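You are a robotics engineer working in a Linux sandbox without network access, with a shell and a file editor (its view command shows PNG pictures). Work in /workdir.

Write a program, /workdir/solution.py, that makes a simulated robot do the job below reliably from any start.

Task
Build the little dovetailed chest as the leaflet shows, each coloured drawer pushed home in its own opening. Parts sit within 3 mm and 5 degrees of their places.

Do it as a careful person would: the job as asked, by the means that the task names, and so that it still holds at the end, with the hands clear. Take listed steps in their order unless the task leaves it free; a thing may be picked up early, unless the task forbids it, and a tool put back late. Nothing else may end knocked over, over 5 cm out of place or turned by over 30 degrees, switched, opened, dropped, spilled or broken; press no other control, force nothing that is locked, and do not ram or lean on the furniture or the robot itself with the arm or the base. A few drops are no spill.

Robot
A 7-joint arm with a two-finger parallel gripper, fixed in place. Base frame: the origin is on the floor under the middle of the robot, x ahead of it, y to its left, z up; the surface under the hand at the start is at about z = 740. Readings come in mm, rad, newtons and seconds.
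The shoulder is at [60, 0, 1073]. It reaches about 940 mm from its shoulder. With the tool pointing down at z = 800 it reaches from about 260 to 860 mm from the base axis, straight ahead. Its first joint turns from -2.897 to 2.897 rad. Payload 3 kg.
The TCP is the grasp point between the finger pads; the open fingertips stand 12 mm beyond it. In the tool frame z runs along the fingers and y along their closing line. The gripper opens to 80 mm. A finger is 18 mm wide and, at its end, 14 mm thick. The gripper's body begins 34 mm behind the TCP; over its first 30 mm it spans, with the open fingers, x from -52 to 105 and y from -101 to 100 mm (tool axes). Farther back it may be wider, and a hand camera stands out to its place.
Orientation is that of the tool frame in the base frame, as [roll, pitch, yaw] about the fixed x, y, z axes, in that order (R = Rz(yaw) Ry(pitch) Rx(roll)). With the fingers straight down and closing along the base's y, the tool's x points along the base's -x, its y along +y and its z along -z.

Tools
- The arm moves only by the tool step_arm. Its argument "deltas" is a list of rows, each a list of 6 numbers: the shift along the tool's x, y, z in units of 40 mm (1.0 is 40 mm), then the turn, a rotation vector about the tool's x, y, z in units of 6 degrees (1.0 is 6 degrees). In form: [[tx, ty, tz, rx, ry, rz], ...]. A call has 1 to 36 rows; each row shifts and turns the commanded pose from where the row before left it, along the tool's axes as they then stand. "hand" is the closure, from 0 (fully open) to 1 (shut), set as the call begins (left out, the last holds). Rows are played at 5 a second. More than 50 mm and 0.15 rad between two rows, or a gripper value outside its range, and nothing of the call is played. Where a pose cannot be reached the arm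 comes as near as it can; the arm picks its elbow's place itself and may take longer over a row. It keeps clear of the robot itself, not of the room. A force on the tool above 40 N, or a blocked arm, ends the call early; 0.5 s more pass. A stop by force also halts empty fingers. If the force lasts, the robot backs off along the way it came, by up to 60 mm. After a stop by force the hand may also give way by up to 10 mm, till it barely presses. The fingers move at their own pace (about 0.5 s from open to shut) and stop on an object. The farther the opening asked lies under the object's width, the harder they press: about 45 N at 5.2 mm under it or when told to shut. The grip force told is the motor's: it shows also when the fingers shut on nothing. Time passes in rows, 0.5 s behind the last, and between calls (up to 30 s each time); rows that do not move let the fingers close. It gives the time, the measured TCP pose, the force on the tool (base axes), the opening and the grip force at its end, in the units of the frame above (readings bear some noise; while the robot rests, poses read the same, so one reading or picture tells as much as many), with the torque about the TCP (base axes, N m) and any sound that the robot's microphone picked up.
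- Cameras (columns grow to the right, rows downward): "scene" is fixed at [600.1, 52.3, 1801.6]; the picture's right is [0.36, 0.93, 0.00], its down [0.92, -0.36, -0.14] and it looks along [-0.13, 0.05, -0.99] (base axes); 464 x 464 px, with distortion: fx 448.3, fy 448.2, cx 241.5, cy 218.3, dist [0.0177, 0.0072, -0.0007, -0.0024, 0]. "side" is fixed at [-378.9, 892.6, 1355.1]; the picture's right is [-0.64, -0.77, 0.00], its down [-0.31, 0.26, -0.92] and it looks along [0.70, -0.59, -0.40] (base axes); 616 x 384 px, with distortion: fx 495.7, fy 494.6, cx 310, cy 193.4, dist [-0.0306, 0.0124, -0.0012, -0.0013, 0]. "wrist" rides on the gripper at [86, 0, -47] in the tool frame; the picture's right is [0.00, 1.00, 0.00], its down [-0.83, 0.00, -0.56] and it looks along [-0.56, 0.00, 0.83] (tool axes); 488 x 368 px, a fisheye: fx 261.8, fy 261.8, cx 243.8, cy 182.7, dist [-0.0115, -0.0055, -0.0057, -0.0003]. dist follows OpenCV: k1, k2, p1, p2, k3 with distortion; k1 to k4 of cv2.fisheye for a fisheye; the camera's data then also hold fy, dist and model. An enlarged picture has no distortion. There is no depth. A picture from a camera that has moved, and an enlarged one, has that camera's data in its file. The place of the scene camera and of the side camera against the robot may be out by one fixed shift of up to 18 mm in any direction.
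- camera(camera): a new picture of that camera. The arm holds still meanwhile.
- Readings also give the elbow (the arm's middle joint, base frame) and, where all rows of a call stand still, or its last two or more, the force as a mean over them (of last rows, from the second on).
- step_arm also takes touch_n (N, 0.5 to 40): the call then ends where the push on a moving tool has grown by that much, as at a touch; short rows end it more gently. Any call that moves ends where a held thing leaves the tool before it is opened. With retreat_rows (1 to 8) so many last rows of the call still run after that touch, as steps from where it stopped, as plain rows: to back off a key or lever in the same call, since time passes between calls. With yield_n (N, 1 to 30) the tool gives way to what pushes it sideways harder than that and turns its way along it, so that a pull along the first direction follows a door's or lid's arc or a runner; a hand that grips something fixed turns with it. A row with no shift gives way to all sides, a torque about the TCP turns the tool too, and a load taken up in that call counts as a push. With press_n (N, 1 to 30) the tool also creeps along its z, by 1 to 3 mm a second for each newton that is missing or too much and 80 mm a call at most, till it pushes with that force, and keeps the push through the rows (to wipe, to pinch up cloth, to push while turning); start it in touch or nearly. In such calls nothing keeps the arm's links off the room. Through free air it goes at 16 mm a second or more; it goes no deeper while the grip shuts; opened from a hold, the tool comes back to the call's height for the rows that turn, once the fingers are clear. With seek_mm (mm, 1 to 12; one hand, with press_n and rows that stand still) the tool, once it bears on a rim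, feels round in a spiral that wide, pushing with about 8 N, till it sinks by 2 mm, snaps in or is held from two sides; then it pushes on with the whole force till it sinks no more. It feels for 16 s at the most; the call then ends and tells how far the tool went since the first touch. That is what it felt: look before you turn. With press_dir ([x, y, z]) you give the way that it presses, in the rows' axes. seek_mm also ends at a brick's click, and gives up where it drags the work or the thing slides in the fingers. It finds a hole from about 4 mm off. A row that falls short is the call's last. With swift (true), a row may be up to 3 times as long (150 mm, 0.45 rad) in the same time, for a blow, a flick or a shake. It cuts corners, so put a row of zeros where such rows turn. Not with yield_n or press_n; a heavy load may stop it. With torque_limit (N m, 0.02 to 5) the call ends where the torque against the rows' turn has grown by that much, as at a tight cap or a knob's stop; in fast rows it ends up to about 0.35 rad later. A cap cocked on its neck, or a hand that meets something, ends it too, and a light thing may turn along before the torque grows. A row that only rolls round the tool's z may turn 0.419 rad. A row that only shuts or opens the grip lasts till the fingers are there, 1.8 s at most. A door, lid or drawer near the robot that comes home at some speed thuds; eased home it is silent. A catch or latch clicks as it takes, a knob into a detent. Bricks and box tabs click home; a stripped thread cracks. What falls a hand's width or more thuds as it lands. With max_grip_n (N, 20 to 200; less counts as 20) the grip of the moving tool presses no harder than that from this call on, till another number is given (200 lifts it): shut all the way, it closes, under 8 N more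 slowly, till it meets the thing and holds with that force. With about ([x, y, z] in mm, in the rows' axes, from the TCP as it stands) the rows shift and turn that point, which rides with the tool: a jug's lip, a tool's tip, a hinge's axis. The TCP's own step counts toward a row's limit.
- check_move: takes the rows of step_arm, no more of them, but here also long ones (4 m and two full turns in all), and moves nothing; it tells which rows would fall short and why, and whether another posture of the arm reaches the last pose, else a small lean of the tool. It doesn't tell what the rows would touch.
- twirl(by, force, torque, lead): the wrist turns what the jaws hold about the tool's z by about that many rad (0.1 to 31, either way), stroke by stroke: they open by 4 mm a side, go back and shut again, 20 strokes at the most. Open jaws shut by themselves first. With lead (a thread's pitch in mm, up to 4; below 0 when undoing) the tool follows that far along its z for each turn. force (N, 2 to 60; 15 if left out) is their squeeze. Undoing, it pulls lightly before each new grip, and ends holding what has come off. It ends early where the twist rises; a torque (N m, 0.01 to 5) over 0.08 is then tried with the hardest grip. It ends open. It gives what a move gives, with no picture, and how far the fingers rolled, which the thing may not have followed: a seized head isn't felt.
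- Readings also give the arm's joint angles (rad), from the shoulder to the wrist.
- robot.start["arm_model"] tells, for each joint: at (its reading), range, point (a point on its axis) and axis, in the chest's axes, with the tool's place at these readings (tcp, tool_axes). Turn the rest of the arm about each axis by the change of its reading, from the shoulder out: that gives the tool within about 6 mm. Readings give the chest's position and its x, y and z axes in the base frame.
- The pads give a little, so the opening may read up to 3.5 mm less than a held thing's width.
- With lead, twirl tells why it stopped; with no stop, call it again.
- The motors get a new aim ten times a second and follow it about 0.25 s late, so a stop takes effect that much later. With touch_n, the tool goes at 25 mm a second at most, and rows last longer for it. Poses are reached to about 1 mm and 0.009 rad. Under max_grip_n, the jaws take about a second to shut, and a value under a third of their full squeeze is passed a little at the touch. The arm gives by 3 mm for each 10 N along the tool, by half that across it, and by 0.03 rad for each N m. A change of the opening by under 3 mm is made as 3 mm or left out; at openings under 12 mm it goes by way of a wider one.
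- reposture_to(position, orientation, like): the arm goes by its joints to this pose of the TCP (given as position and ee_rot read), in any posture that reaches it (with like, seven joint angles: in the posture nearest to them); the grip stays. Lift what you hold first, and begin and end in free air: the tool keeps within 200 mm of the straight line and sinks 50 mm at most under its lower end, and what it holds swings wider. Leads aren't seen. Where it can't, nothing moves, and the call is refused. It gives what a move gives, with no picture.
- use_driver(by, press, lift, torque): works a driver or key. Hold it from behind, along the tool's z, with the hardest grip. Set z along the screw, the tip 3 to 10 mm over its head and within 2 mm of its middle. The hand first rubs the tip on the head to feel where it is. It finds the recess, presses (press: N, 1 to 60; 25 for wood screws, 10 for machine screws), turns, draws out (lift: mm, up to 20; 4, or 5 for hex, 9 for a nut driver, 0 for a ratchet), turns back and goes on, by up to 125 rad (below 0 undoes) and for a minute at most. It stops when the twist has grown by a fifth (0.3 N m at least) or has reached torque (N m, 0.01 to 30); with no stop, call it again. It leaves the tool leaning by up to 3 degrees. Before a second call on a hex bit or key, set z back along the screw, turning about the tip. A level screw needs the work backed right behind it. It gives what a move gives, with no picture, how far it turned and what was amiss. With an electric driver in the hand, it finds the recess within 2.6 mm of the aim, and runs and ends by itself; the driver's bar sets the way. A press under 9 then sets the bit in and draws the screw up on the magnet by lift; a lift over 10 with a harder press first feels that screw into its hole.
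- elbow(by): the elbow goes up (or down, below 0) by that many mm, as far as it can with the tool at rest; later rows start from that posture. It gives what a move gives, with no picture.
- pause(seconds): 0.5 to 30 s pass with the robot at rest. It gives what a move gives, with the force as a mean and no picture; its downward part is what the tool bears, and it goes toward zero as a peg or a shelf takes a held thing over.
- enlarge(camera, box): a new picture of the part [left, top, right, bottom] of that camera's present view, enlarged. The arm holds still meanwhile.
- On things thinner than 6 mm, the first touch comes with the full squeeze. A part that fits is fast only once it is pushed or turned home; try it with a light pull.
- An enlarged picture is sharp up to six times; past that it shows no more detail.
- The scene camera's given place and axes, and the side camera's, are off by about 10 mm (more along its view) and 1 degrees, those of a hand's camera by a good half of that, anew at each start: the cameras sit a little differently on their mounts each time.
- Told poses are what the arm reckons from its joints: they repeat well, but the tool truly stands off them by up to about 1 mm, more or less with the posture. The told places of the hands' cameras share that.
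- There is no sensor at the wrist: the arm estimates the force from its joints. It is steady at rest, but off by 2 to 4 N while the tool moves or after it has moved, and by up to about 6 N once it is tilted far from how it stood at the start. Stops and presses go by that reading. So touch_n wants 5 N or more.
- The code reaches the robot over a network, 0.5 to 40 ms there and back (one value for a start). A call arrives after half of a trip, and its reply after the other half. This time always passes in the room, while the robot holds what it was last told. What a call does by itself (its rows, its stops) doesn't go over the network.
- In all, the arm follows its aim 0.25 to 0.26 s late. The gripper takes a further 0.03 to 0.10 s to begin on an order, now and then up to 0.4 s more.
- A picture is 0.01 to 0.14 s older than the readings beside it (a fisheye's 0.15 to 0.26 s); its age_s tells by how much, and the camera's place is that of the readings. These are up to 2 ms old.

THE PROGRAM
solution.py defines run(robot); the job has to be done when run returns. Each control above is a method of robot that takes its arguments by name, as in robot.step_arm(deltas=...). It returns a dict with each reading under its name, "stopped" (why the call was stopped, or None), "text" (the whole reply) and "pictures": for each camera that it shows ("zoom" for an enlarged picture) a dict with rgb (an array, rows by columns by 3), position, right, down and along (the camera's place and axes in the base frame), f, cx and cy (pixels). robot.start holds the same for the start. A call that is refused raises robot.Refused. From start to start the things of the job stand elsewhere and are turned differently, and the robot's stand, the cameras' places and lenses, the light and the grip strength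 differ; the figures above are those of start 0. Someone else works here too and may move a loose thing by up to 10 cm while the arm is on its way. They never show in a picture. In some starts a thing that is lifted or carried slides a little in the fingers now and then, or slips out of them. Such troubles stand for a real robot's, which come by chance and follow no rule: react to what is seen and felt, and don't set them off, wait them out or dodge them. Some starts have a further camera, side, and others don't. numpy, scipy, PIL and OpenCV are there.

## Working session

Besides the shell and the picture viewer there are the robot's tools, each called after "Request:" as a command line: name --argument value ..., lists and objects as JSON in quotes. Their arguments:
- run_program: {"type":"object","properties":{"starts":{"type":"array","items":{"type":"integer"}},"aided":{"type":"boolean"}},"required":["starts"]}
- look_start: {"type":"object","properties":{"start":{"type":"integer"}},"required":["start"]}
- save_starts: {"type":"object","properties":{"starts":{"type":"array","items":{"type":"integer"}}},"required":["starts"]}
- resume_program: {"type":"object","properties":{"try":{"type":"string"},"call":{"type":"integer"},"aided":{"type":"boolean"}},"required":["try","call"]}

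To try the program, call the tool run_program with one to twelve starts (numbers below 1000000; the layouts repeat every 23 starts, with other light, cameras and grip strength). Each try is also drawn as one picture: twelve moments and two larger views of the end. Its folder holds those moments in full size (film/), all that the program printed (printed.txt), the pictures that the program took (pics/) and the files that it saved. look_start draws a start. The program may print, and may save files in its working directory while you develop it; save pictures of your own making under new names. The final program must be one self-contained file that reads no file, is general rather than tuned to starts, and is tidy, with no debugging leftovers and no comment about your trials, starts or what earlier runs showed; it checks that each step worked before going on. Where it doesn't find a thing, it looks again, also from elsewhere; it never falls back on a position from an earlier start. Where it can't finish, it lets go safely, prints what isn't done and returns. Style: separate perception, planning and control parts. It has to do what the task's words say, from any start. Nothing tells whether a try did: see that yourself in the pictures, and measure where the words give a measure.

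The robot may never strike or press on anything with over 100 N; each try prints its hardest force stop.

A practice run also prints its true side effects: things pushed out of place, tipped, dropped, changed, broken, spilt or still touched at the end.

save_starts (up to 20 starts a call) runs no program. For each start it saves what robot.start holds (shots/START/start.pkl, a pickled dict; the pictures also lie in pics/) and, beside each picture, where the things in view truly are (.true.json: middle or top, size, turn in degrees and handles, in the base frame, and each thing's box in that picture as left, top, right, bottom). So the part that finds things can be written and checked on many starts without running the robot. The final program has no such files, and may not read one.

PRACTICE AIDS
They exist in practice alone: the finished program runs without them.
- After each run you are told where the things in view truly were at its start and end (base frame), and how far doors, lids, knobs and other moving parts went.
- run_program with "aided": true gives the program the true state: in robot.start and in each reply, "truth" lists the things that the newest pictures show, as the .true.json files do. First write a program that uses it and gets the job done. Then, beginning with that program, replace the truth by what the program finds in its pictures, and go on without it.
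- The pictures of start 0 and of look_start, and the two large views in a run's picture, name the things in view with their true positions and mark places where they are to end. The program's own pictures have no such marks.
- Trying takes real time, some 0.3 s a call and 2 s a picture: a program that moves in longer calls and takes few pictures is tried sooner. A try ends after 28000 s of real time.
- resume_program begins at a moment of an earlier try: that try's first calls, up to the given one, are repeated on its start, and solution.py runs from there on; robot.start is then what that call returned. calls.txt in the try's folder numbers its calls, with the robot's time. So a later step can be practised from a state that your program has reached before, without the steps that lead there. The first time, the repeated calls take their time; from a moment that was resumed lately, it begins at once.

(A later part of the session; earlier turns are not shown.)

```bash
cd /workdir && cat dev/meas.py dev/m2.py; cat xlib.py; cat tr.py mont.py; ls shots/0 shots/0/pics; python3 tr.py 0
```

```text
"""dev only: bundle-adjust part dimensions from zoom pictures"""
import numpy as np, cv2, json, glob, sys
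from scipy.spatial.transform import Rotation as Rot
from scipy.spatial import ConvexHull
def T(p=(0,0,0),rv=(0,0,0)):
    M=np.eye(4); M[:3,:3]=Rot.from_rotvec(rv).as_matrix(); M[:3,3]=p; return M
def Tz(p,yaw): return T(p,(0,0,np.radians(yaw)))
def ap(M,P): return P@M[:3,:3].T+M[:3,3]
def prism(poly,z0,z1,mat=1):
    poly=np.array(poly,float); n=len(poly)
    V=np.vstack([np.c_[poly,np.full(n,z0)],np.c_[poly,np.full(n,z1)]])
    E=[(i,(i+1)%n) for i in range(n)]+[(n+i,n+(i+1)%n) for i in range(n)]+[(i,n+i) for i in range(n)]
    return V,E,mat
def box(x0,x1,y0,y1,z0,z1,mat=1): return prism([(x0,y0),(x1,y0),(x1,y1),(x0,y1)],z0,z1,mat)
def tails(d,z0,z1):
    S=[];L,W,xi,yc,wi,wo=d['L'],d['W'],d['xi'],d['yc'],d['wi'],d['wo']
    for s in(-1,1):
        S.append(prism([(s*xi,-yc+wi),(s*L,-yc+wo),(s*L,yc-wo),(s*xi,yc-wi)],z0,z1))
        for t in(-1,1):
            S.append(prism([(s*xi,t*(yc+wi)),(s*L,t*(yc+wo)),(s*L,t*W),(s*xi,t*W)],z0,z1))
    return S
def base(d):
    z0,z1=d['z0'],26;xi,W=d['xi'],d['W']
    return [box(-d['PL'],d['PL'],-d['PW'],d['PW'],0,z0,2),box(-xi,-d['sw'],-W,W,z0,z1),box(d['sw'],xi,-W,W,z0,z1),
      box(-d['sw'],d['sw'],-W,d['s0'],z0,z1),box(-d['sw'],d['sw'],d['s1'],W,z0,z1),box(-d['sw'],d['sw'],d['s0'],d['s1'],z0,z1-d['sd'])]+tails(d,z0,z1)
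Dbase=dict(PL=80,PW=54,z0=14,L=72,W=46,xi=59.6,yc=24,wi=10.5,wo=8,sw=3.4,s0=-42,s1=29,sd=5)
def top(d):
    return [box(-d['xi'],d['xi'],-d['W'],d['W'],0,d['t']),box(-d['hl'],d['hl'],-d['hw'],d['hw'],d['t'],d['hh'],2)]+tails(d,0,d['t'])
Dtop=dict(L=72,W=46,xi=59.6,yc=24,wi=10.5,wo=8,t=12,hl=28,hw=7,hh=35)
def side(d):
    # inner face at -x
    t,W,H=d['t'],d['W'],d['H'];g=-t+d['gd'];h=-t+d['hd']
    S=[box(-t,t,-W,d['g0'],-H,-d['hw']),box(-t,t,-W,d['g0'],d['hw'],H),box(h,t,-W,d['g0'],-d['hw'],d['hw']),box(g,t,d['g0'],d['g1'],-H,H),box(-t,t,d['g1'],W,-H,H)]
    for s in(-1,1):
        for y in(-d['yc'],d['yc']):
            S.append(prism([(d['pi'],y-d['wi']),(d['po'],y-d['wo']),(d['po'],y+d['wo']),(d['pi'],y+d['wi'])],s*H,s*d['P']))
    return S
Dside=dict(t=6,W=46,H=40,gd=5,hd=5,g0=36,g1=43,hw=3.4,yc=24,wi=10,wo=7.5,pi=-6,po=6,P=51.5)
def divider(d): return [box(-d['t'],d['t'],-d['W'],d['W'],d['z0'],d['H']),box(-d['t'],d['t'],d['y0'],d['y1'],0,d['z0'])]
Ddiv=dict(t=3,W=41,z0=4.5,H=41,y0=-37,y1=33)
def shelf(d): return [box(-d['L'],d['L'],-d['W'],d['W'],0,d['t']),box(-d['f'],d['f'],-d['fW'],d['fW'],d['t'],d['H'])]
Dshelf=dict(L=64.5,W=41,t=6,f=3,fW=41,H=43)
def back(d): return [box(-d['L'],d['L'],-d['t'],d['t'],0,d['H'])]
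Dback=dict(L=64.5,t=3,H=79.5)
def drawer(d):
    w,H,y0,y1,y2,t=d['w'],d['H'],d['y0'],d['y1'],d['y2'],d['t']
    return [box(-d['fw'],d['fw'],y0,y1,0,d['fH'],2),box(-w,-w+t,y1,y2,0,H),box(w-t,w,y1,y2,0,H),box(-w+t,w-t,y2-t,y2,0,H),box(-w+t,w-t,y1,y2-t,0,d['b'])]
Ddrawer=dict(w=28,fw=28,H=36,fH=36,y0=-34,y1=-27,y2=48,t=4,b=4)
def planes(S): return [np.unique(ConvexHull(V).equations.round(6),axis=0) for V,E,m in S]
def samples(S,ds=1.5):
    PL=planes(S);out=[];off=0
    for V,E,m in S:
        for i,j in E:
            l=np.linalg.norm(V[j]-V[i]); n=int(l/ds)
            for t in (np.arange(n)+.5)/max(n,1):
                if min(t,1-t)*l>0.7: out.append((off+i,off+j,t))
        off+=len(V)
    out=np.array(out);I,J,t=out[:,0].astype(int),out[:,1].astype(int),out[:,2]
    A=np.vstack([s[0] for s in S]);P=A[I]+(A[J]-A[I])*t[:,None];D=A[J]-A[I];D/=np.linalg.norm(D,axis=1)[:,None]
    u=np.cross(D,[.31,.53,.79]);u/=np.linalg.norm(u,axis=1)[:,None];v=np.cross(D,u)
    an=np.arange(24)*2*np.pi/24+.013
    Q=P[:,None]+.45*(u[:,None]*np.cos(an)[:,None]+v[:,None]*np.sin(an)[:,None])
    lab=np.zeros(Q.shape[:2],int)
    for pl,s in zip(PL,S): lab[(Q@pl[:,:3].T+pl[:,3]).max(2)<=0]=s[2]
    air=(lab==0).sum(1);two=(lab==1).any(1)&(lab==2).any(1)
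    k=(air>0)&((abs(air-12)>2)|two)
    _,ui=np.unique((P[k]*2).round(),axis=0,return_index=True)
    idx=np.where(k)[0][ui]
    return I[idx],J[idx],t[idx]
def hidden(P,c,PL,eps=.25):
    h=np.zeros(len(P),bool);D=c-P
    for pl in PL:
        a=P@pl[:,:3].T+pl[:,3]+eps;b=D@pl[:,:3].T
        with np.errstate(all='ignore'): t=-a/b
        t0=np.where(b<0,t,-np.inf).max(1);t1=np.where(b>=0,t,np.inf).min(1)
        h|=(np.maximum(t0,0)<np.minimum(t1,1))
    return h
class View:
    def __init__(s,f):
        j=json.load(open(f[:-4]+'.json'));s.name=f
        s.bgr=cv2.imread(f);s.im=cv2.GaussianBlur(s.bgr.astype(np.float32),(0,0),.7)
        s.f,s.cx,s.cy=j['f'],j['cx'],j['cy'];s.T0=np.eye(4);s.T0[:3,:3]=Rot.from_matrix(np.array([j['right'],j['down'],j['along']]).T).as_matrix();s.T0[:3,3]=j['position']
    def proj(s,Pc): return Pc[:,:2]/Pc[:,2:]*s.f+[s.cx,s.cy]
def search(v,uv,tn,r):
    n=np.c_[-tn[:,1],tn[:,0]];o=np.arange(-r-1,r+1.01,.5);prof=0
    for a in(-1.5,0,1.5):
        q=(uv[:,None]+n[:,None]*o[:,None]+a*tn[:,None]).astype(np.float32)
        prof=prof+cv2.remap(v.im,q[...,0],q[...,1],cv2.INTER_LINEAR,borderMode=cv2.BORDER_REPLICATE)/3
    g=np.linalg.norm(prof[:,2:]-prof[:,:-2],axis=2);o=o[1:-1]
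    pk=(g[:,1:-1]>=g[:,:-2])&(g[:,1:-1]>g[:,2:])
    sc=np.where(pk,np.minimum(g[:,1:-1],25)*np.exp(-.5*(o[1:-1]/(.6*r))**2),0);k=sc.argmax(1)+1;i=np.arange(len(k))
    a,b,c=g[i,k-1],g[i,k],g[i,k+1]
    return o[k]+.25*(a-c)/np.minimum(a-2*b+c,-1e-6),np.where(sc.max(1)>0,b,0),n
def bundle(views,fn,D,poses,free,X=np.eye(4),rs=(30,20,12,8,5,3,3,2,2,2),out=None,others=(),fitX=False):
    D=dict(D);dv=np.zeros((len(views),6));dx=np.zeros(6);poses=list(poses)
    S=fn(D);I,J,t=samples(S)
    def pts(D):
        A=np.vstack([s[0] for s in fn(D)]);return A[I]+(A[J]-A[I])*t[:,None],A[J]-A[I]
    npz=len(poses)
    for it,r in enumerate(rs):
        fr=free if r<=5 else []
        P,Dd=pts(D);Dd=Dd/np.linalg.norm(Dd,axis=1)[:,None];PL=planes(fn(D))
        dP=[(pts({**D,k:D[k]+.01})[0]-P)/.01 for k in fr]
        N=6*npz+6*len(views)+6+len(fr);H=np.zeros((N,N));b=np.zeros(N);draw=[];res=[]
        for vi,v in enumerate(views):
            C=v.T0@X@T(dx[:3],dx[3:])@T(dv[vi,:3],dv[vi,3:]);im=cv2.resize(v.bgr,None,fx=2,fy=2)
            for pi,M in enumerate(poses):
                W=ap(M,P);h=np.zeros(len(P),bool)
                for M2,PL2 in [(m,PL) for m in poses]+list(others):
                    Mi=np.linalg.inv(M2);h|=hidden(ap(Mi,W),ap(Mi,C[:3,3]),PL2)
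                A=np.linalg.inv(C)@M;Pc=ap(A,P);uv=v.proj(Pc);tn=v.proj(ap(A,P+Dd*.1))-uv;tl=np.linalg.norm(tn,axis=1);tn/=tl[:,None]
                k=~h&(uv.min(1)>4)&(uv.max(1)<v.im.shape[0]-5)&(tl>.05)
                if k.sum()==0: continue
                e,g,n=search(v,uv[k],tn[k],r);Pk=Pc[k]
                w=np.clip((g-3)/12,0,1)/(1+(e/(.35*r))**2)**2
                Jc=np.c_[n*v.f/Pk[:,2:],-(n*Pk[:,:2]).sum(1)*v.f/Pk[:,2]**2]
                Jo=Jc@A[:3,:3];Jm=np.zeros((k.sum(),N))
                Jm[:,6*pi:6*pi+6]=np.c_[Jo,np.cross(P[k],Jo)]
                o=6*npz+6*vi;Jm[:,o:o+6]=-np.c_[Jc,np.cross(Pk,Jc)]
                o=6*npz+6*len(views);Jm[:,o:o+6]=-np.c_[Jc,np.cross(Pk,Jc)]
                for q,d in enumerate(dP): Jm[:,o+6+q]=(Jo*d[k]).sum(1)
                ws=w/(max(.25*r,.5)**2*4);H+=Jm.T@(Jm*ws[:,None]);b+=Jm.T@(e*ws);res+=list(e[w>.2])
                for u,nn,ee,ww in zip(uv[k],n,e,w):
                    cv2.circle(im,tuple(((u*2+.5)*16).astype(int)),14,(0,255,0) if ww>.3 else (0,0,255),-1,cv2.LINE_AA,4)
            draw.append(im)
            o=6*npz+6*vi;pr=1/np.array([.25]*3+[.001]*3)**2;H[o:o+6,o:o+6]+=np.diag(pr);b[o:o+6]-=pr*dv[vi]
        o=6*npz+6*len(views);pr=1/(np.array([5]*3+[.01]*3) if fitX else np.array([.1]*3+[.0005]*3))**2;H[o:o+6,o:o+6]+=np.diag(pr);b[o:o+6]-=pr*dx
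        for pi in range(npz): H[6*pi:6*pi+6,6*pi:6*pi+6]+=np.diag([1e-2]*3+[1e2]*3)
        for q in range(len(fr)): H[o+6+q,o+6+q]+=2
        x=np.linalg.solve(H,b)
        for pi in range(npz): poses[pi]=poses[pi]@T(x[6*pi:6*pi+3],x[6*pi+3:6*pi+6])
        dv+=x[6*npz:o].reshape(-1,6);dx+=x[o:o+6]
        for q,k in enumerate(fr): D[k]+=x[o+6+q]
    print('rms',np.std(res).round(2),len(res),{k:round(float(v),2) for k,v in D.items()})
    for M in poses: print(' pose',M[:3,3].round(2),Rot.from_matrix(M[:3,:3]).as_euler('xyz',degrees=True).round(2))
    print(' dx',dx[:3].round(2),np.degrees(dx[3:]).round(2),'dv',dv[:,:3].round(2).tolist())
    if out:
        sys.path.insert(0,'/workdir');from mont import mont;mont(draw,out,2 if len(draw)<5 else 3,.75 if len(draw)<5 else .6)
    return D,poses,X@T(dx[:3],dx[3:])
if __name__=='__main__':
    V=[View(f'/workdir/runs/005_start0/pics/{n:03d}_zoom.png') for n in(17,21,24,28,31)]
    D,P,X=bundle(V,base,Dbase,[Tz([590,64,740],150)],[k for k in Dbase if k not in('L',)],fitX=True,out='/workdir/v/a.png',rs=(30,30,20,20,12,12,8,8,5,5,5,3,3,2,2,2))
    np.save('X0.npy',X)
from meas import *
R6='/workdir/runs/006_start0/pics/%03d_zoom.png'
rs=(20,20,12,12,8,8,5,5,5,3,3,2,2,2)
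Dbase.update(yc=22,wi=9.3,wo=7,s0=-40.5,s1=30.5)
V=[View(f'/workdir/runs/005_start0/pics/{n:03d}_zoom.png') for n in(17,21,24,28,31)]
D,P,X=bundle(V,base,Dbase,[Tz([590,64,740],150)],[k for k in Dbase if k not in('L',)],fitX=True,out='/workdir/v/a.png',rs=(30,30)+rs)
np.save('X0.npy',X)
Dtop.update(yc=22,wi=9.3,wo=7)
print('top');bundle([View(R6%n) for n in(70,73,77,83)],top,Dtop,[Tz([564,293,751],-90)],[k for k in Dtop if k!='L'],X=X,out='/workdir/v/top.png',rs=rs)
Dside.update(yc=22,wi=9,wo=6.6)
print('side');bundle([View(R6%n) for n in(6,9,13,16,20,23)],side,Dside,[Tz([576,407,802.5],-104),Tz([592,469,802.5],-104)@T(rv=(0,np.pi,0))],[k for k in Dside if k!='W'],X=X,out='/workdir/v/side.png',rs=rs)
print('div');bundle([View(R6%n) for n in(29,33,36)],divider,Ddiv,[Tz([376,349,751],-104)],[k for k in Ddiv],X=X,out='/workdir/v/div.png',rs=rs)
print('shelf');bundle([View(R6%n) for n in(40,43,47,53)],shelf,Dshelf,[Tz([386,478,751],25)],[k for k in Dshelf],X=X,out='/workdir/v/shelf.png',rs=rs)
print('back');bundle([View(R6%n) for n in(57,60,64)],back,Dback,[Tz([491,444,751],-104)],[k for k in Dback],X=X,out='/workdir/v/back.png',rs=rs)
print('drawer');bundle([View(R6%n) for n in(89,93,96,100)],drawer,Ddrawer,[Tz([449,-117,751],22)],[k for k in Ddrawer if k!='y2'],X=X,out='/workdir/v/drawer.png',rs=rs)
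import numpy as np, time
from scipy.spatial.transform import Rotation as Rot
def pose(r): return np.array(r['position'],float), Rot.from_euler('xyz',r['ee_rot']).as_matrix()
def toolR(yaw,lean=0.):
    # yaw: direction in which the camera looks (deg); lean outward (deg)
    R0=np.diag([-1.,1,-1])
    return Rot.from_euler('z',yaw,degrees=True).as_matrix()@Rot.from_euler('y',-lean,degrees=True).as_matrix()@R0
class Arm:
    def __init__(s,robot):
        s.robot=robot; s.r=robot.start; s.p,s.R=pose(s.r)
    def rows(s,p,R,step=30.,ang=0.12):
        rv=Rot.from_matrix(s.R.T@R).as_rotvec()
        n=int(max(1,np.ceil(np.linalg.norm(p-s.p)/step),np.ceil(np.linalg.norm(rv)/ang)))
        out=[];Rc=s.R
        for i in range(n):
            out.append(list(Rc.T@(p-s.p)/n/40)+list(np.degrees(rv/n)/6))
            Rc=Rc@Rot.from_rotvec(rv/n).as_matrix()
        return out
    def go(s,p,R=None,step=30.,ang=0.12,**kw):
        p=np.array(p,float); R=s.R if R is None else R
        rows=s.rows(p,R,step,ang)
        while rows:
            t=time.time()
            s.r=s.robot.step_arm(deltas=rows[:36],**kw); rows=rows[36:]
            if s.r['stopped']: break
        pm,Rm=pose(s.r)
        print('go',p.round(2),'err',(pm-p).round(2),np.degrees(Rot.from_matrix(Rm@R.T).as_rotvec()).round(2),'F',s.r['contact_force'],'gap',s.r['finger_gap'],s.r['finger_force'],s.r['stopped'],'t',s.r['t'],'real %.1f'%(time.time()-t))
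        s.p,s.R=(p,R) if not s.r['stopped'] else (pm,Rm)
        return s.r
    def campose(s,target,yaw,elev,dist):
        # camera looks at target, elev = angle from vertical
        R=toolR(yaw,elev-34.3)
        along=R@np.array([-0.564,0,0.826])
        c=np.array(target)-along*dist
        return c-R@np.array([86,0,-47.]),R
import json,glob,sys,pickle
def truth(s):
    T={}
    for f in sorted(glob.glob(f'shots/{s}/pics/*.true.json')):
        for t in json.load(open(f))['things']:
            T[(t['name'],tuple(t['centre']))]=t
    return list(T.values())
if __name__=='__main__':
  for s in sys.argv[1:]:
    d=pickle.load(open(f'shots/{s}/start.pkl','rb'))
    print('---',s,d['position'],list(d['pictures']),d['chest position'], d['pictures']['scene']['position'],d['pictures']['scene']['rgb'].shape,d['pictures']['scene']['f'],d['pictures']['wrist']['rgb'].shape,d['pictures']['wrist']['f'])
    for t in sorted(truth(s),key=lambda t:t['name']):
        print('  %-20s'%t['name'],[int(x) for x in t['centre']],[int(x) for x in t['size']],t['yaw'],t['tilt'],t['foot_top_z'],{k:v for k,v in t.items() if k not in('name','centre','size','yaw','tilt','foot_top_z','box')} or '')
import sys,cv2,numpy as np
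def mont(files,out,cols=2,scale=1.0):
    ims=[cv2.imread(f) if isinstance(f,str) else f for f in files]
    ims=[cv2.resize(i,None,fx=scale,fy=scale,interpolation=cv2.INTER_CUBIC if scale>1 else cv2.INTER_AREA) for i in ims]
    h=max(i.shape[0] for i in ims);w=max(i.shape[1] for i in ims)
    rows=(len(ims)+cols-1)//cols
    M=np.zeros((rows*h,cols*w,3),np.uint8)
    for k,i in enumerate(ims):
        M[(k//cols)*h:(k//cols)*h+i.shape[0],(k%cols)*w:(k%cols)*w+i.shape[1]]=i
    cv2.imwrite(out,M)
if __name__=='__main__':
    mont(sys.argv[4:],sys.argv[1],int(sys.argv[2]),float(sys.argv[3]))
shots/0:
pics
start.pkl

shots/0/pics:
000_scene.json
000_scene.png
000_scene.true.json
000_side.json
000_side.png
000_side.true.json
000_wrist.json
000_wrist.png
000_wrist.true.json
--- 0 [418.5, 80.1, 995.1] ['scene', 'wrist', 'side'] [0.0, 0.1, 1072.9] [ 600.1   52.3 1801.6] (464, 464, 3) 448.3 (368, 488, 3) 261.8
  blue brad drawer     [463, -297, 766] [56, 96, 36] -112.0 14 [740.0, 793.0] 
  carcase board        [482, 400, 751] [250, 300, 22] -104.0 0 [740.0, 762.0] 
  chest back panel     [491, 444, 791] [129, 6, 80] -104.0 0 [751.0, 830.0] 
  chest base           [590, 64, 753] [160, 108, 26] 150.0 0 [740.0, 766.0] 
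  chest divider        [376, 349, 772] [6, 82, 41] -104.0 0 [751.0, 792.0] 
  chest leaflet        [827, 134, 873] [420, 193, 265] -88.0 0 [740.0, 1005.0] 
  chest shelf          [386, 478, 772] [129, 82, 43] 25.0 0 [751.0, 794.0] 
  chest side           [592, 469, 803] [12, 92, 103] 76.0 180 [751.0, 854.0] 
  chest side           [576, 407, 803] [12, 92, 103] -104.0 0 [751.0, 854.0] 
  chest top            [564, 293, 768] [144, 92, 35] -90.0 0 [751.0, 786.0] 
  drawer board         [499, -184, 745] [210, 270, 11] -100.0 0 [740.0, 751.0] 
  green brad drawer    [601, -120, 769] [56, 96, 36] -175.0 0 [751.0, 787.0] 
  red brad drawer      [617, -244, 769] [56, 96, 36] 167.0 0 [751.0, 787.0] 
  yellow brad drawer   [449, -117, 769] [56, 96, 36] 22.0 0 [751.0, 787.0] 
```

View /workdir/start0/pics/000_scene.png

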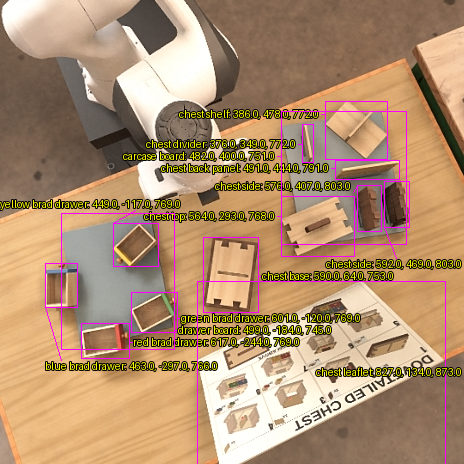

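```bash
cd /workdir && python3 mont.py v/a.png 4 1.0 $(for i in 0 1 2 3 4 5 6 7 8 9 10 11; do echo shots/$i/pics/000_scene.png; done) && python3 mont.py v/b.png 4 1.0 $(for i in 12 13 14 15 16 17 18 19 20 21 22; do echo shots/$i/pics/000_scene.png; done); python3 - <<'E'
import pickle
for s in range(23):
    d=pickle.load(open(f'/workdir/shots/{s}/start.pkl','rb'))
    w=d['pictures']['wrist'];c=d['pictures']['scene']
    print(s,d['position'],d['chest position'],c['position'],c['rgb'].shape,round(c['f']),c.get('model'),w['rgb'].shape,round(w['f']),w.get('model'), 'side' in d['pictures'])
print(d.keys(), w.keys(), c.keys())
E
```

```text
0 [418.5, 80.1, 995.1] [0.0, 0.1, 1072.9] [ 600.1   52.3 1801.6] (464, 464, 3) 448 radial (368, 488, 3) 262 fisheye True
1 [424.9, 101.7, 1024.0] [-0.1, -0.1, 1073.0] [ 352.3  100.8 1772.4] (464, 464, 3) 427 radial (368, 488, 3) 262 fisheye True
2 [425.8, 189.5, 1019.5] [0.0, 0.1, 1073.1] [  36.   334.9 1790.1] (464, 464, 3) 467 radial (368, 488, 3) 262 fisheye True
3 [457.8, 227.1, 990.4] [-0.1, -0.0, 1073.0] [  23.9  389.2 1742. ] (464, 464, 3) 450 radial (368, 488, 3) 262 fisheye True
4 [147.4, 369.2, 1073.1] [0.2, 0.1, 1073.0] [ 145.4  287.3 1781.1] (464, 464, 3) 445 radial (368, 488, 3) 262 fisheye True
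5 [-24.0, 463.6, 999.8] [0.3, 0.3, 1072.8] [  92.1  438.8 1763.6] (464, 464, 3) 426 radial (368, 488, 3) 262 fisheye True
6 [538.2, -92.8, 1047.5] [-0.2, 0.0, 1073.0] [ 164.8  339.3 1720.4] (464, 464, 3) 401 radial (368, 488, 3) 262 fisheye True
7 [440.1, -153.7, 1010.8] [0.0, 0.1, 1073.0] [ 312.1  279.  1783.3] (464, 464, 3) 448 radial (368, 488, 3) 262 fisheye True
8 [6.6, 392.7, 999.2] [0.0, -0.1, 1073.2] [ -14.5  385.1 1710.2] (464, 464, 3) 403 radial (368, 488, 3) 262 fisheye True
9 [377.6, 172.0, 1084.3] [-0.1, -0.1, 1072.9] [ 185.7  263.6 1746.7] (464, 464, 3) 498 radial (368, 488, 3) 262 fisheye True
10 [363.8, 167.9, 1038.7] [0.1, 0.0, 1073.0] [ 411.8  186.7 1785.7] (464, 464, 3) 459 radial (368, 488, 3) 262 fisheye True
11 [421.8, 239.2, 1062.1] [0.0, -0.1, 1072.9] [   4.2  559.8 1745.5] (464, 464, 3) 436 radial (368, 488, 3) 262 fisheye True
12 [388.8, 353.4, 996.8] [0.1, -0.0, 1073.1] [ 326.6  189.3 1725.6] (464, 464, 3) 436 radial (368, 488, 3) 262 fisheye True
13 [376.2, 355.1, 1086.8] [0.0, -0.0, 1073.1] [ -47.3  416.2 1715.5] (464, 464, 3) 438 radial (368, 488, 3) 262 fisheye True
14 [410.4, 363.8, 998.0] [-0.2, 0.0, 1072.9] [ 600.8  607.1 1749.8] (464, 464, 3) 451 radial (368, 488, 3) 262 fisheye True
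15 [401.9, 84.8, 1066.8] [0.0, -0.1, 1073.0] [ 602.8  302.8 1770.1] (464, 464, 3) 392 radial (368, 488, 3) 262 fisheye True
16 [376.9, 377.8, 1077.9] [-0.1, 0.0, 1073.1] [ 404.3 -127.8 1774.5] (464, 464, 3) 446 radial (368, 488, 3) 262 fisheye True
17 [390.5, 127.1, 1078.1] [-0.0, 0.1, 1073.1] [ 294.2  531.4 1749.2] (464, 464, 3) 487 radial (368, 488, 3) 262 fisheye True
18 [250.9, 401.6, 1063.7] [0.0, 0.0, 1073.2] [ 181.1  309.3 1807.7] (464, 464, 3) 446 radial (368, 488, 3) 262 fisheye True
19 [412.5, -255.2, 1014.9] [0.0, 0.1, 1073.1] [ 155.5  362.8 1767.5] (464, 464, 3) 409 radial (368, 488, 3) 262 fisheye True
20 [367.7, 393.2, 1020.0] [-0.2, 0.0, 1072.9] [ 294.7  279.4 1778.4] (464, 464, 3) 454 radial (368, 488, 3) 262 fisheye True
21 [-183.5, 517.0, 1086.7] [0.1, 0.1, 1073.0] [-107.6  620.5 1693.7] (464, 464, 3) 435 radial (368, 488, 3) 262 fisheye True
22 [473.8, 180.4, 1070.9] [0.0, -0.1, 1073.0] [  56.   227.5 1734.3] (464, 464, 3) 436 radial (368, 488, 3) 262 fisheye True
dict_keys(['stopped', 'text', 't', 'position', 'ee_rot', 'contact_force', 'ft_torque', 'finger_gap', 'finger_force', 'joint angles', 'elbow', 'chest position', 'chest axes', 'pictures', 'arm_model']) dict_keys(['position', 'right', 'down', 'along', 'f', 'cx', 'cy', 'fy', 'dist', 'model', 'age_s', 'rgb']) dict_keys(['position', 'right', 'down', 'along', 'f', 'cx', 'cy', 'fy', 'dist', 'model', 'age_s', 'rgb'])
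```

View /workdir/v/a.png

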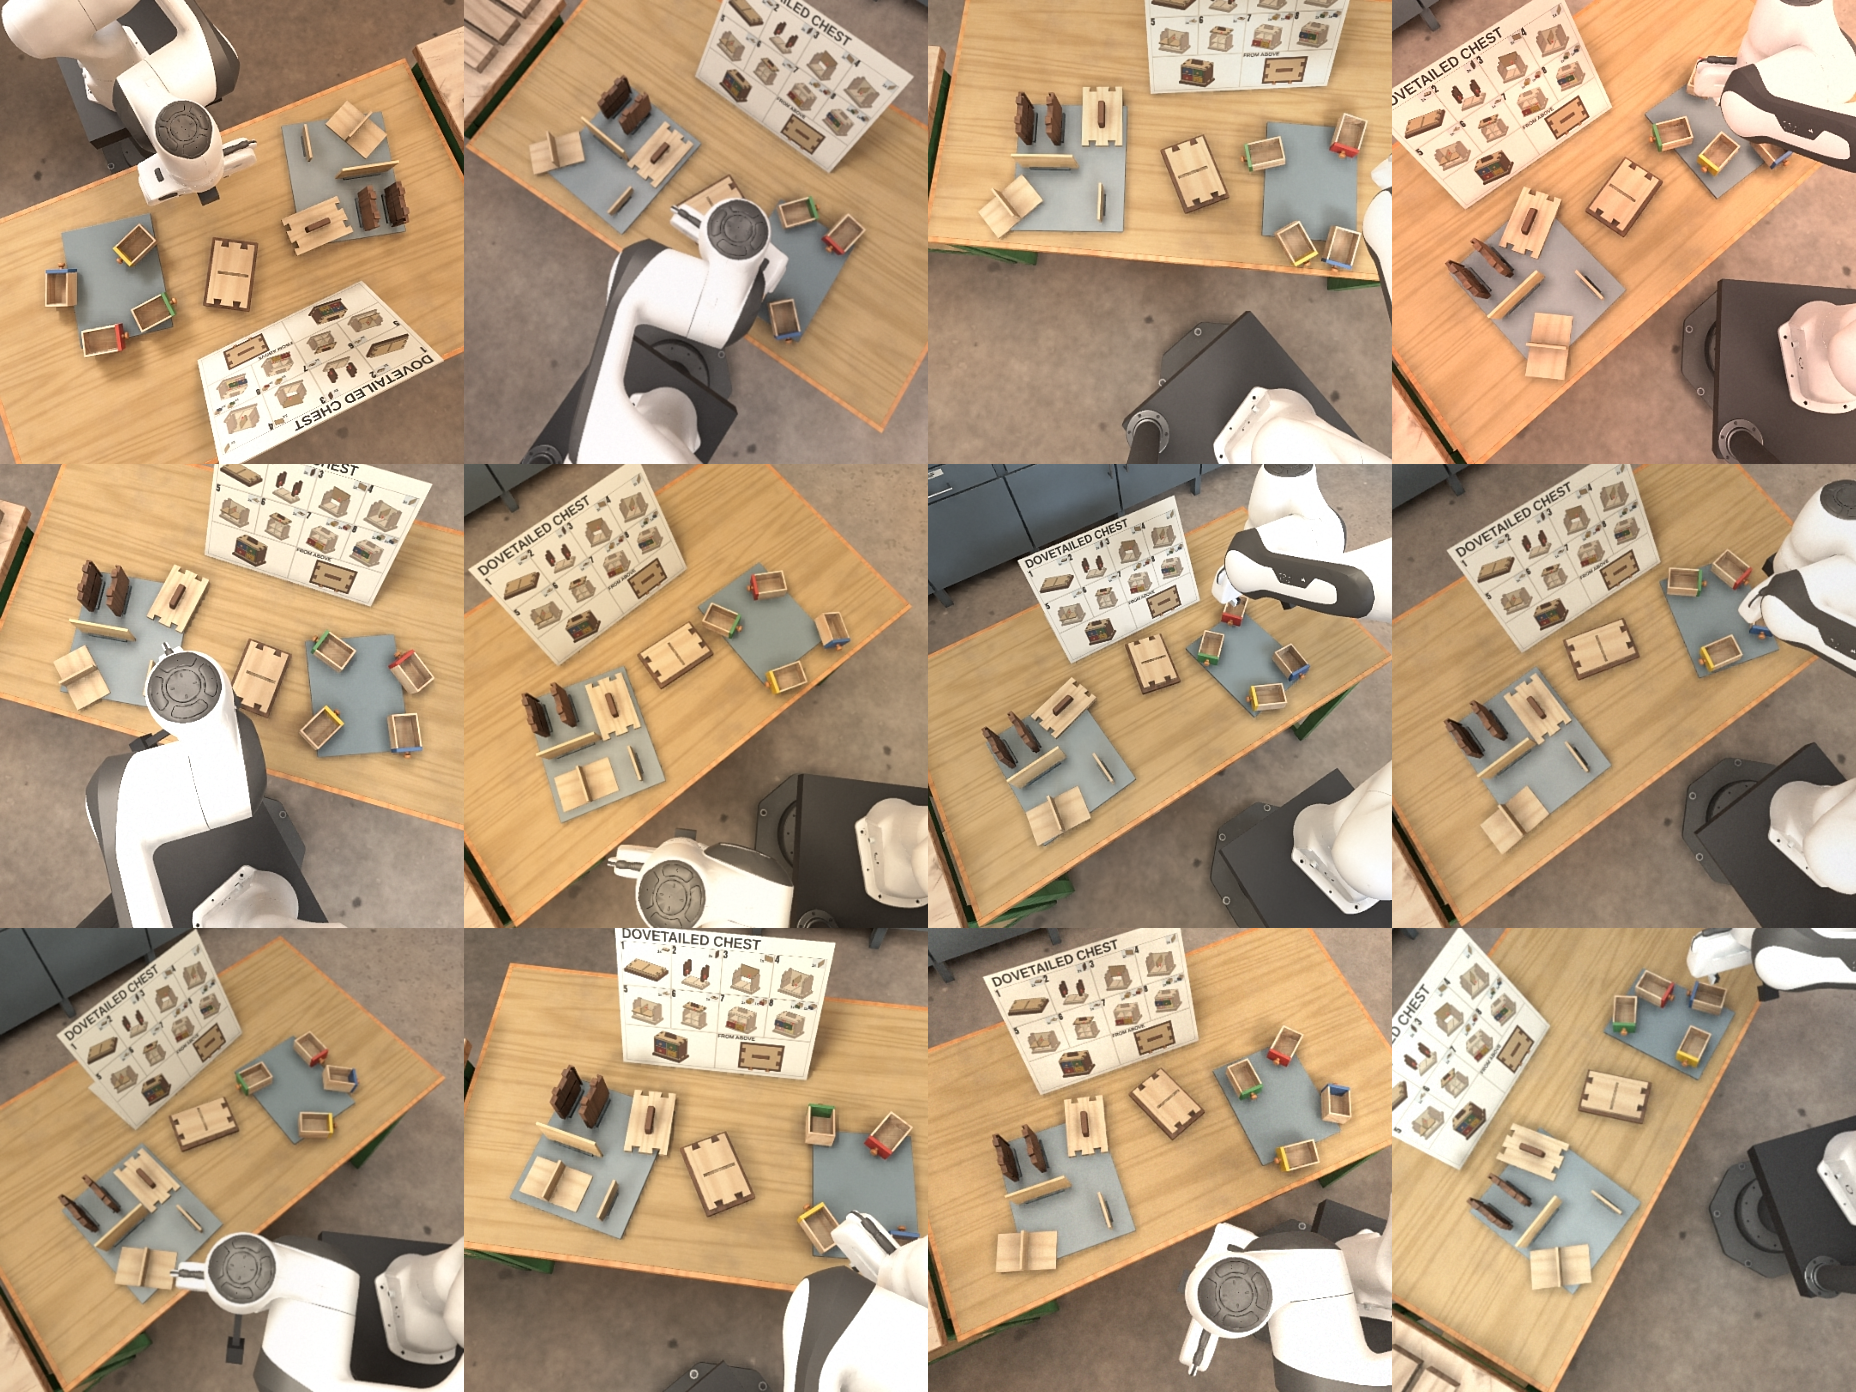

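View /workdir/v/b.png

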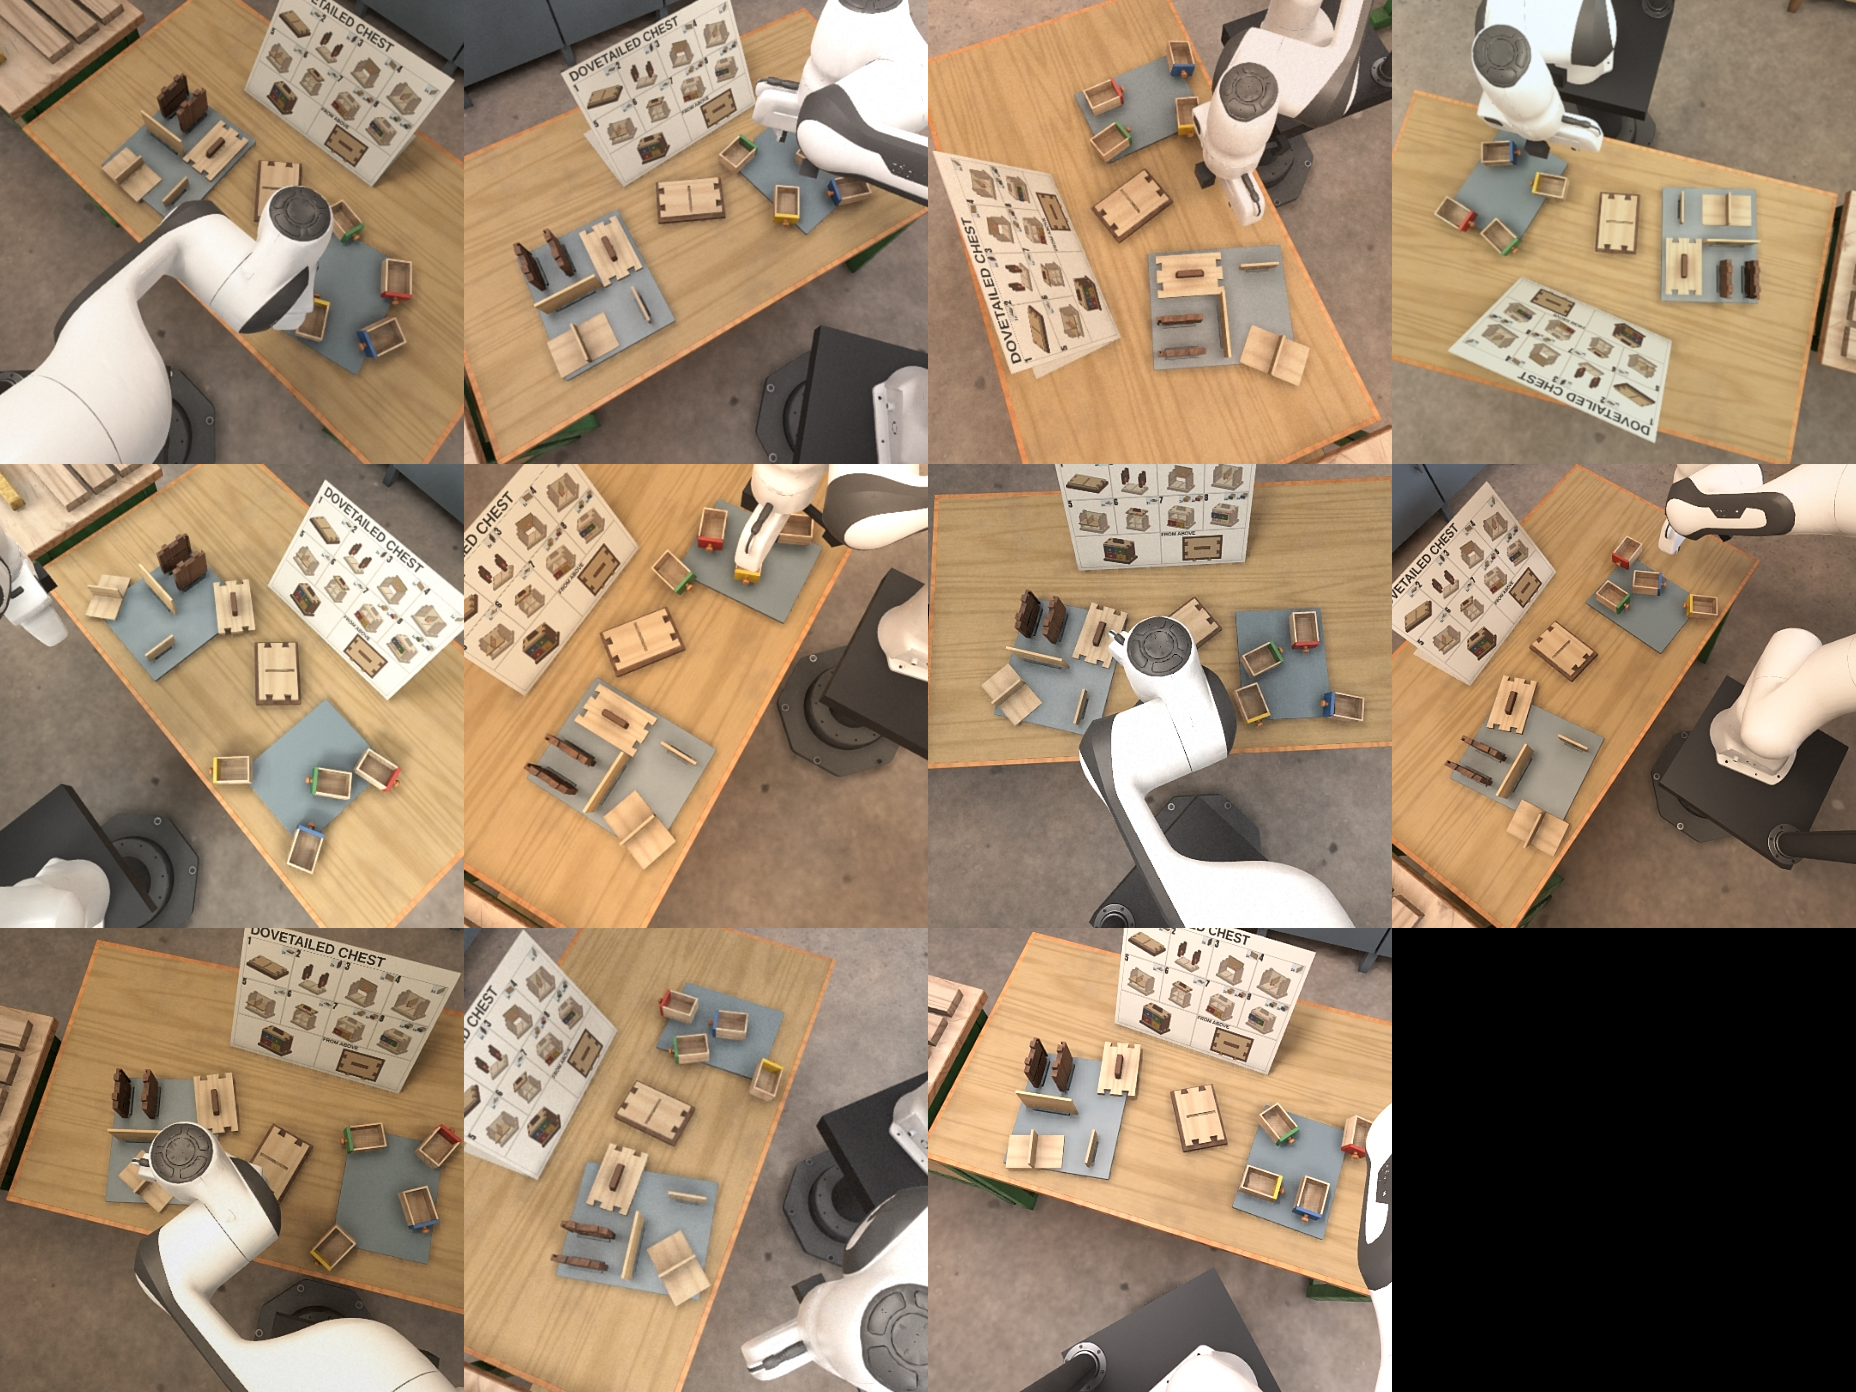

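```bash
cd /workdir && ls runs; grep -n enlarge runs/00[4-9]*/calls.txt | head -20; ls runs/005_start0/pics | head -50; cat runs/005_start0/pics/017_zoom.json; cat shots/0/pics/000_wrist.json; cat solution.py | head -40
```

```text
002_start1
004_start0
005_start0
006_start0
007_start0
008_start0
009_start0
010_start0
runs/004_start0/calls.txt:1:1 0.0 s enlarge
runs/004_start0/calls.txt:2:2 0.1 s enlarge
runs/004_start0/calls.txt:3:3 0.1 s enlarge
runs/004_start0/calls.txt:4:4 0.1 s enlarge
runs/004_start0/calls.txt:5:5 0.1 s enlarge
runs/004_start0/calls.txt:6:6 0.1 s enlarge
runs/004_start0/calls.txt:7:7 0.2 s enlarge
runs/004_start0/calls.txt:8:8 0.2 s enlarge
runs/004_start0/calls.txt:9:9 0.2 s enlarge
runs/004_start0/calls.txt:10:10 0.2 s enlarge
runs/004_start0/calls.txt:11:11 0.2 s enlarge
runs/004_start0/calls.txt:12:12 0.3 s enlarge
runs/004_start0/calls.txt:13:13 0.3 s enlarge
runs/004_start0/calls.txt:14:14 0.3 s enlarge
runs/004_start0/calls.txt:15:15 0.3 s enlarge
runs/005_start0/calls.txt:10:10 7.2 s enlarge
runs/005_start0/calls.txt:11:11 7.2 s enlarge
runs/005_start0/calls.txt:12:12 7.2 s enlarge
runs/005_start0/calls.txt:13:13 7.2 s enlarge
runs/005_start0/calls.txt:16:16 9.4 s enlarge
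000_scene.json
000_scene.png
000_side.json
000_side.png
000_wrist.json
000_wrist.png
010_wrist.json
010_wrist.png
011_zoom.json
011_zoom.png
012_zoom.json
012_zoom.png
013_zoom.json
013_zoom.png
014_zoom.json
014_zoom.png
016_wrist.json
016_wrist.png
017_zoom.json
017_zoom.png
020_wrist.json
020_wrist.png
021_zoom.json
021_zoom.png
023_wrist.json
023_wrist.png
024_zoom.json
024_zoom.png
027_wrist.json
027_wrist.png
028_zoom.json
028_zoom.png
030_wrist.json
030_wrist.png
031_zoom.json
031_zoom.png
{"position": [548.6, 64.2, 1001.8], "right": [0.0044, 1.0, -0.0004], "down": [0.9848, -0.0042, 0.1738], "along": [0.1738, -0.0011, -0.9848], "f": 523.5, "cx": 243.4, "cy": 243.1, "age_s": 0.238}{"position": [333.2, 80.4, 1041.5], "right": [0.003, 1.0, 0.0006], "down": [0.8258, -0.0029, 0.564], "along": [0.564, -0.0013, -0.8258], "f": 261.8, "cx": 243.8, "cy": 182.7, "fy": 261.8, "dist": [-0.0115, -0.0055, -0.0057, -0.0003], "model": "fisheye", "age_s": 0.251}import numpy as np, time
from scipy.spatial.transform import Rotation as Rot
def pose(r): return np.array(r['position'],float), Rot.from_euler('xyz',r['ee_rot']).as_matrix()
def toolR(yaw,lean=0.):
    # yaw: direction in which the camera looks (deg); lean outward (deg)
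    R0=np.diag([-1.,1,-1])
    return Rot.from_euler('z',yaw,degrees=True).as_matrix()@Rot.from_euler('y',-lean,degrees=True).as_matrix()@R0
class Arm:
    def __init__(s,robot):
        s.robot=robot; s.r=robot.start; s.p,s.R=pose(s.r)
    def rows(s,p,R,step=30.,ang=0.12):
        rv=Rot.from_matrix(s.R.T@R).as_rotvec()
        n=int(max(1,np.ceil(np.linalg.norm(p-s.p)/step),np.ceil(np.linalg.norm(rv)/ang)))
        out=[];Rc=s.R
        for i in range(n):
            out.append(list(Rc.T@(p-s.p)/n/40)+list(np.degrees(rv/n)/6))
            Rc=Rc@Rot.from_rotvec(rv/n).as_matrix()
        return out
    def go(s,p,R=None,step=30.,ang=0.12,**kw):
        p=np.array(p,float); R=s.R if R is None else R
        rows=s.rows(p,R,step,ang)
        while rows:
            t=time.time()
            s.r=s.robot.step_arm(deltas=rows[:36],**kw); rows=rows[36:]
            if s.r['stopped']: break
        pm,Rm=pose(s.r)
        print('go',p.round(2),'err',(pm-p).round(2),np.degrees(Rot.from_matrix(Rm@R.T).as_rotvec()).round(2),'F',s.r['contact_force'],'gap',s.r['finger_gap'],s.r['finger_force'],s.r['stopped'],'t',s.r['t'],'real %.1f'%(time.time()-t))
        s.p,s.R=(p,R) if not s.r['stopped'] else (pm,Rm)
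        return s.r
    def campose(s,target,yaw,elev,dist):
        # camera looks at target, elev = angle from vertical
        R=toolR(yaw,elev-34.3)
        along=R@np.array([-0.564,0,0.826])
        c=np.array(target)-along*dist
        return c-R@np.array([86,0,-47.]),R
def run(robot):
    a=Arm(robot)
    def shot(cam,P,mm):
        c=robot.start['pictures'][cam];d=np.array(P)-c['position'];z=d@c['along']
        u=c['cx']+c['f']*(d@c['right'])/z;v=c['cy']+c['f']*(d@c['down'])/z;h=mm*c['f']/z
```

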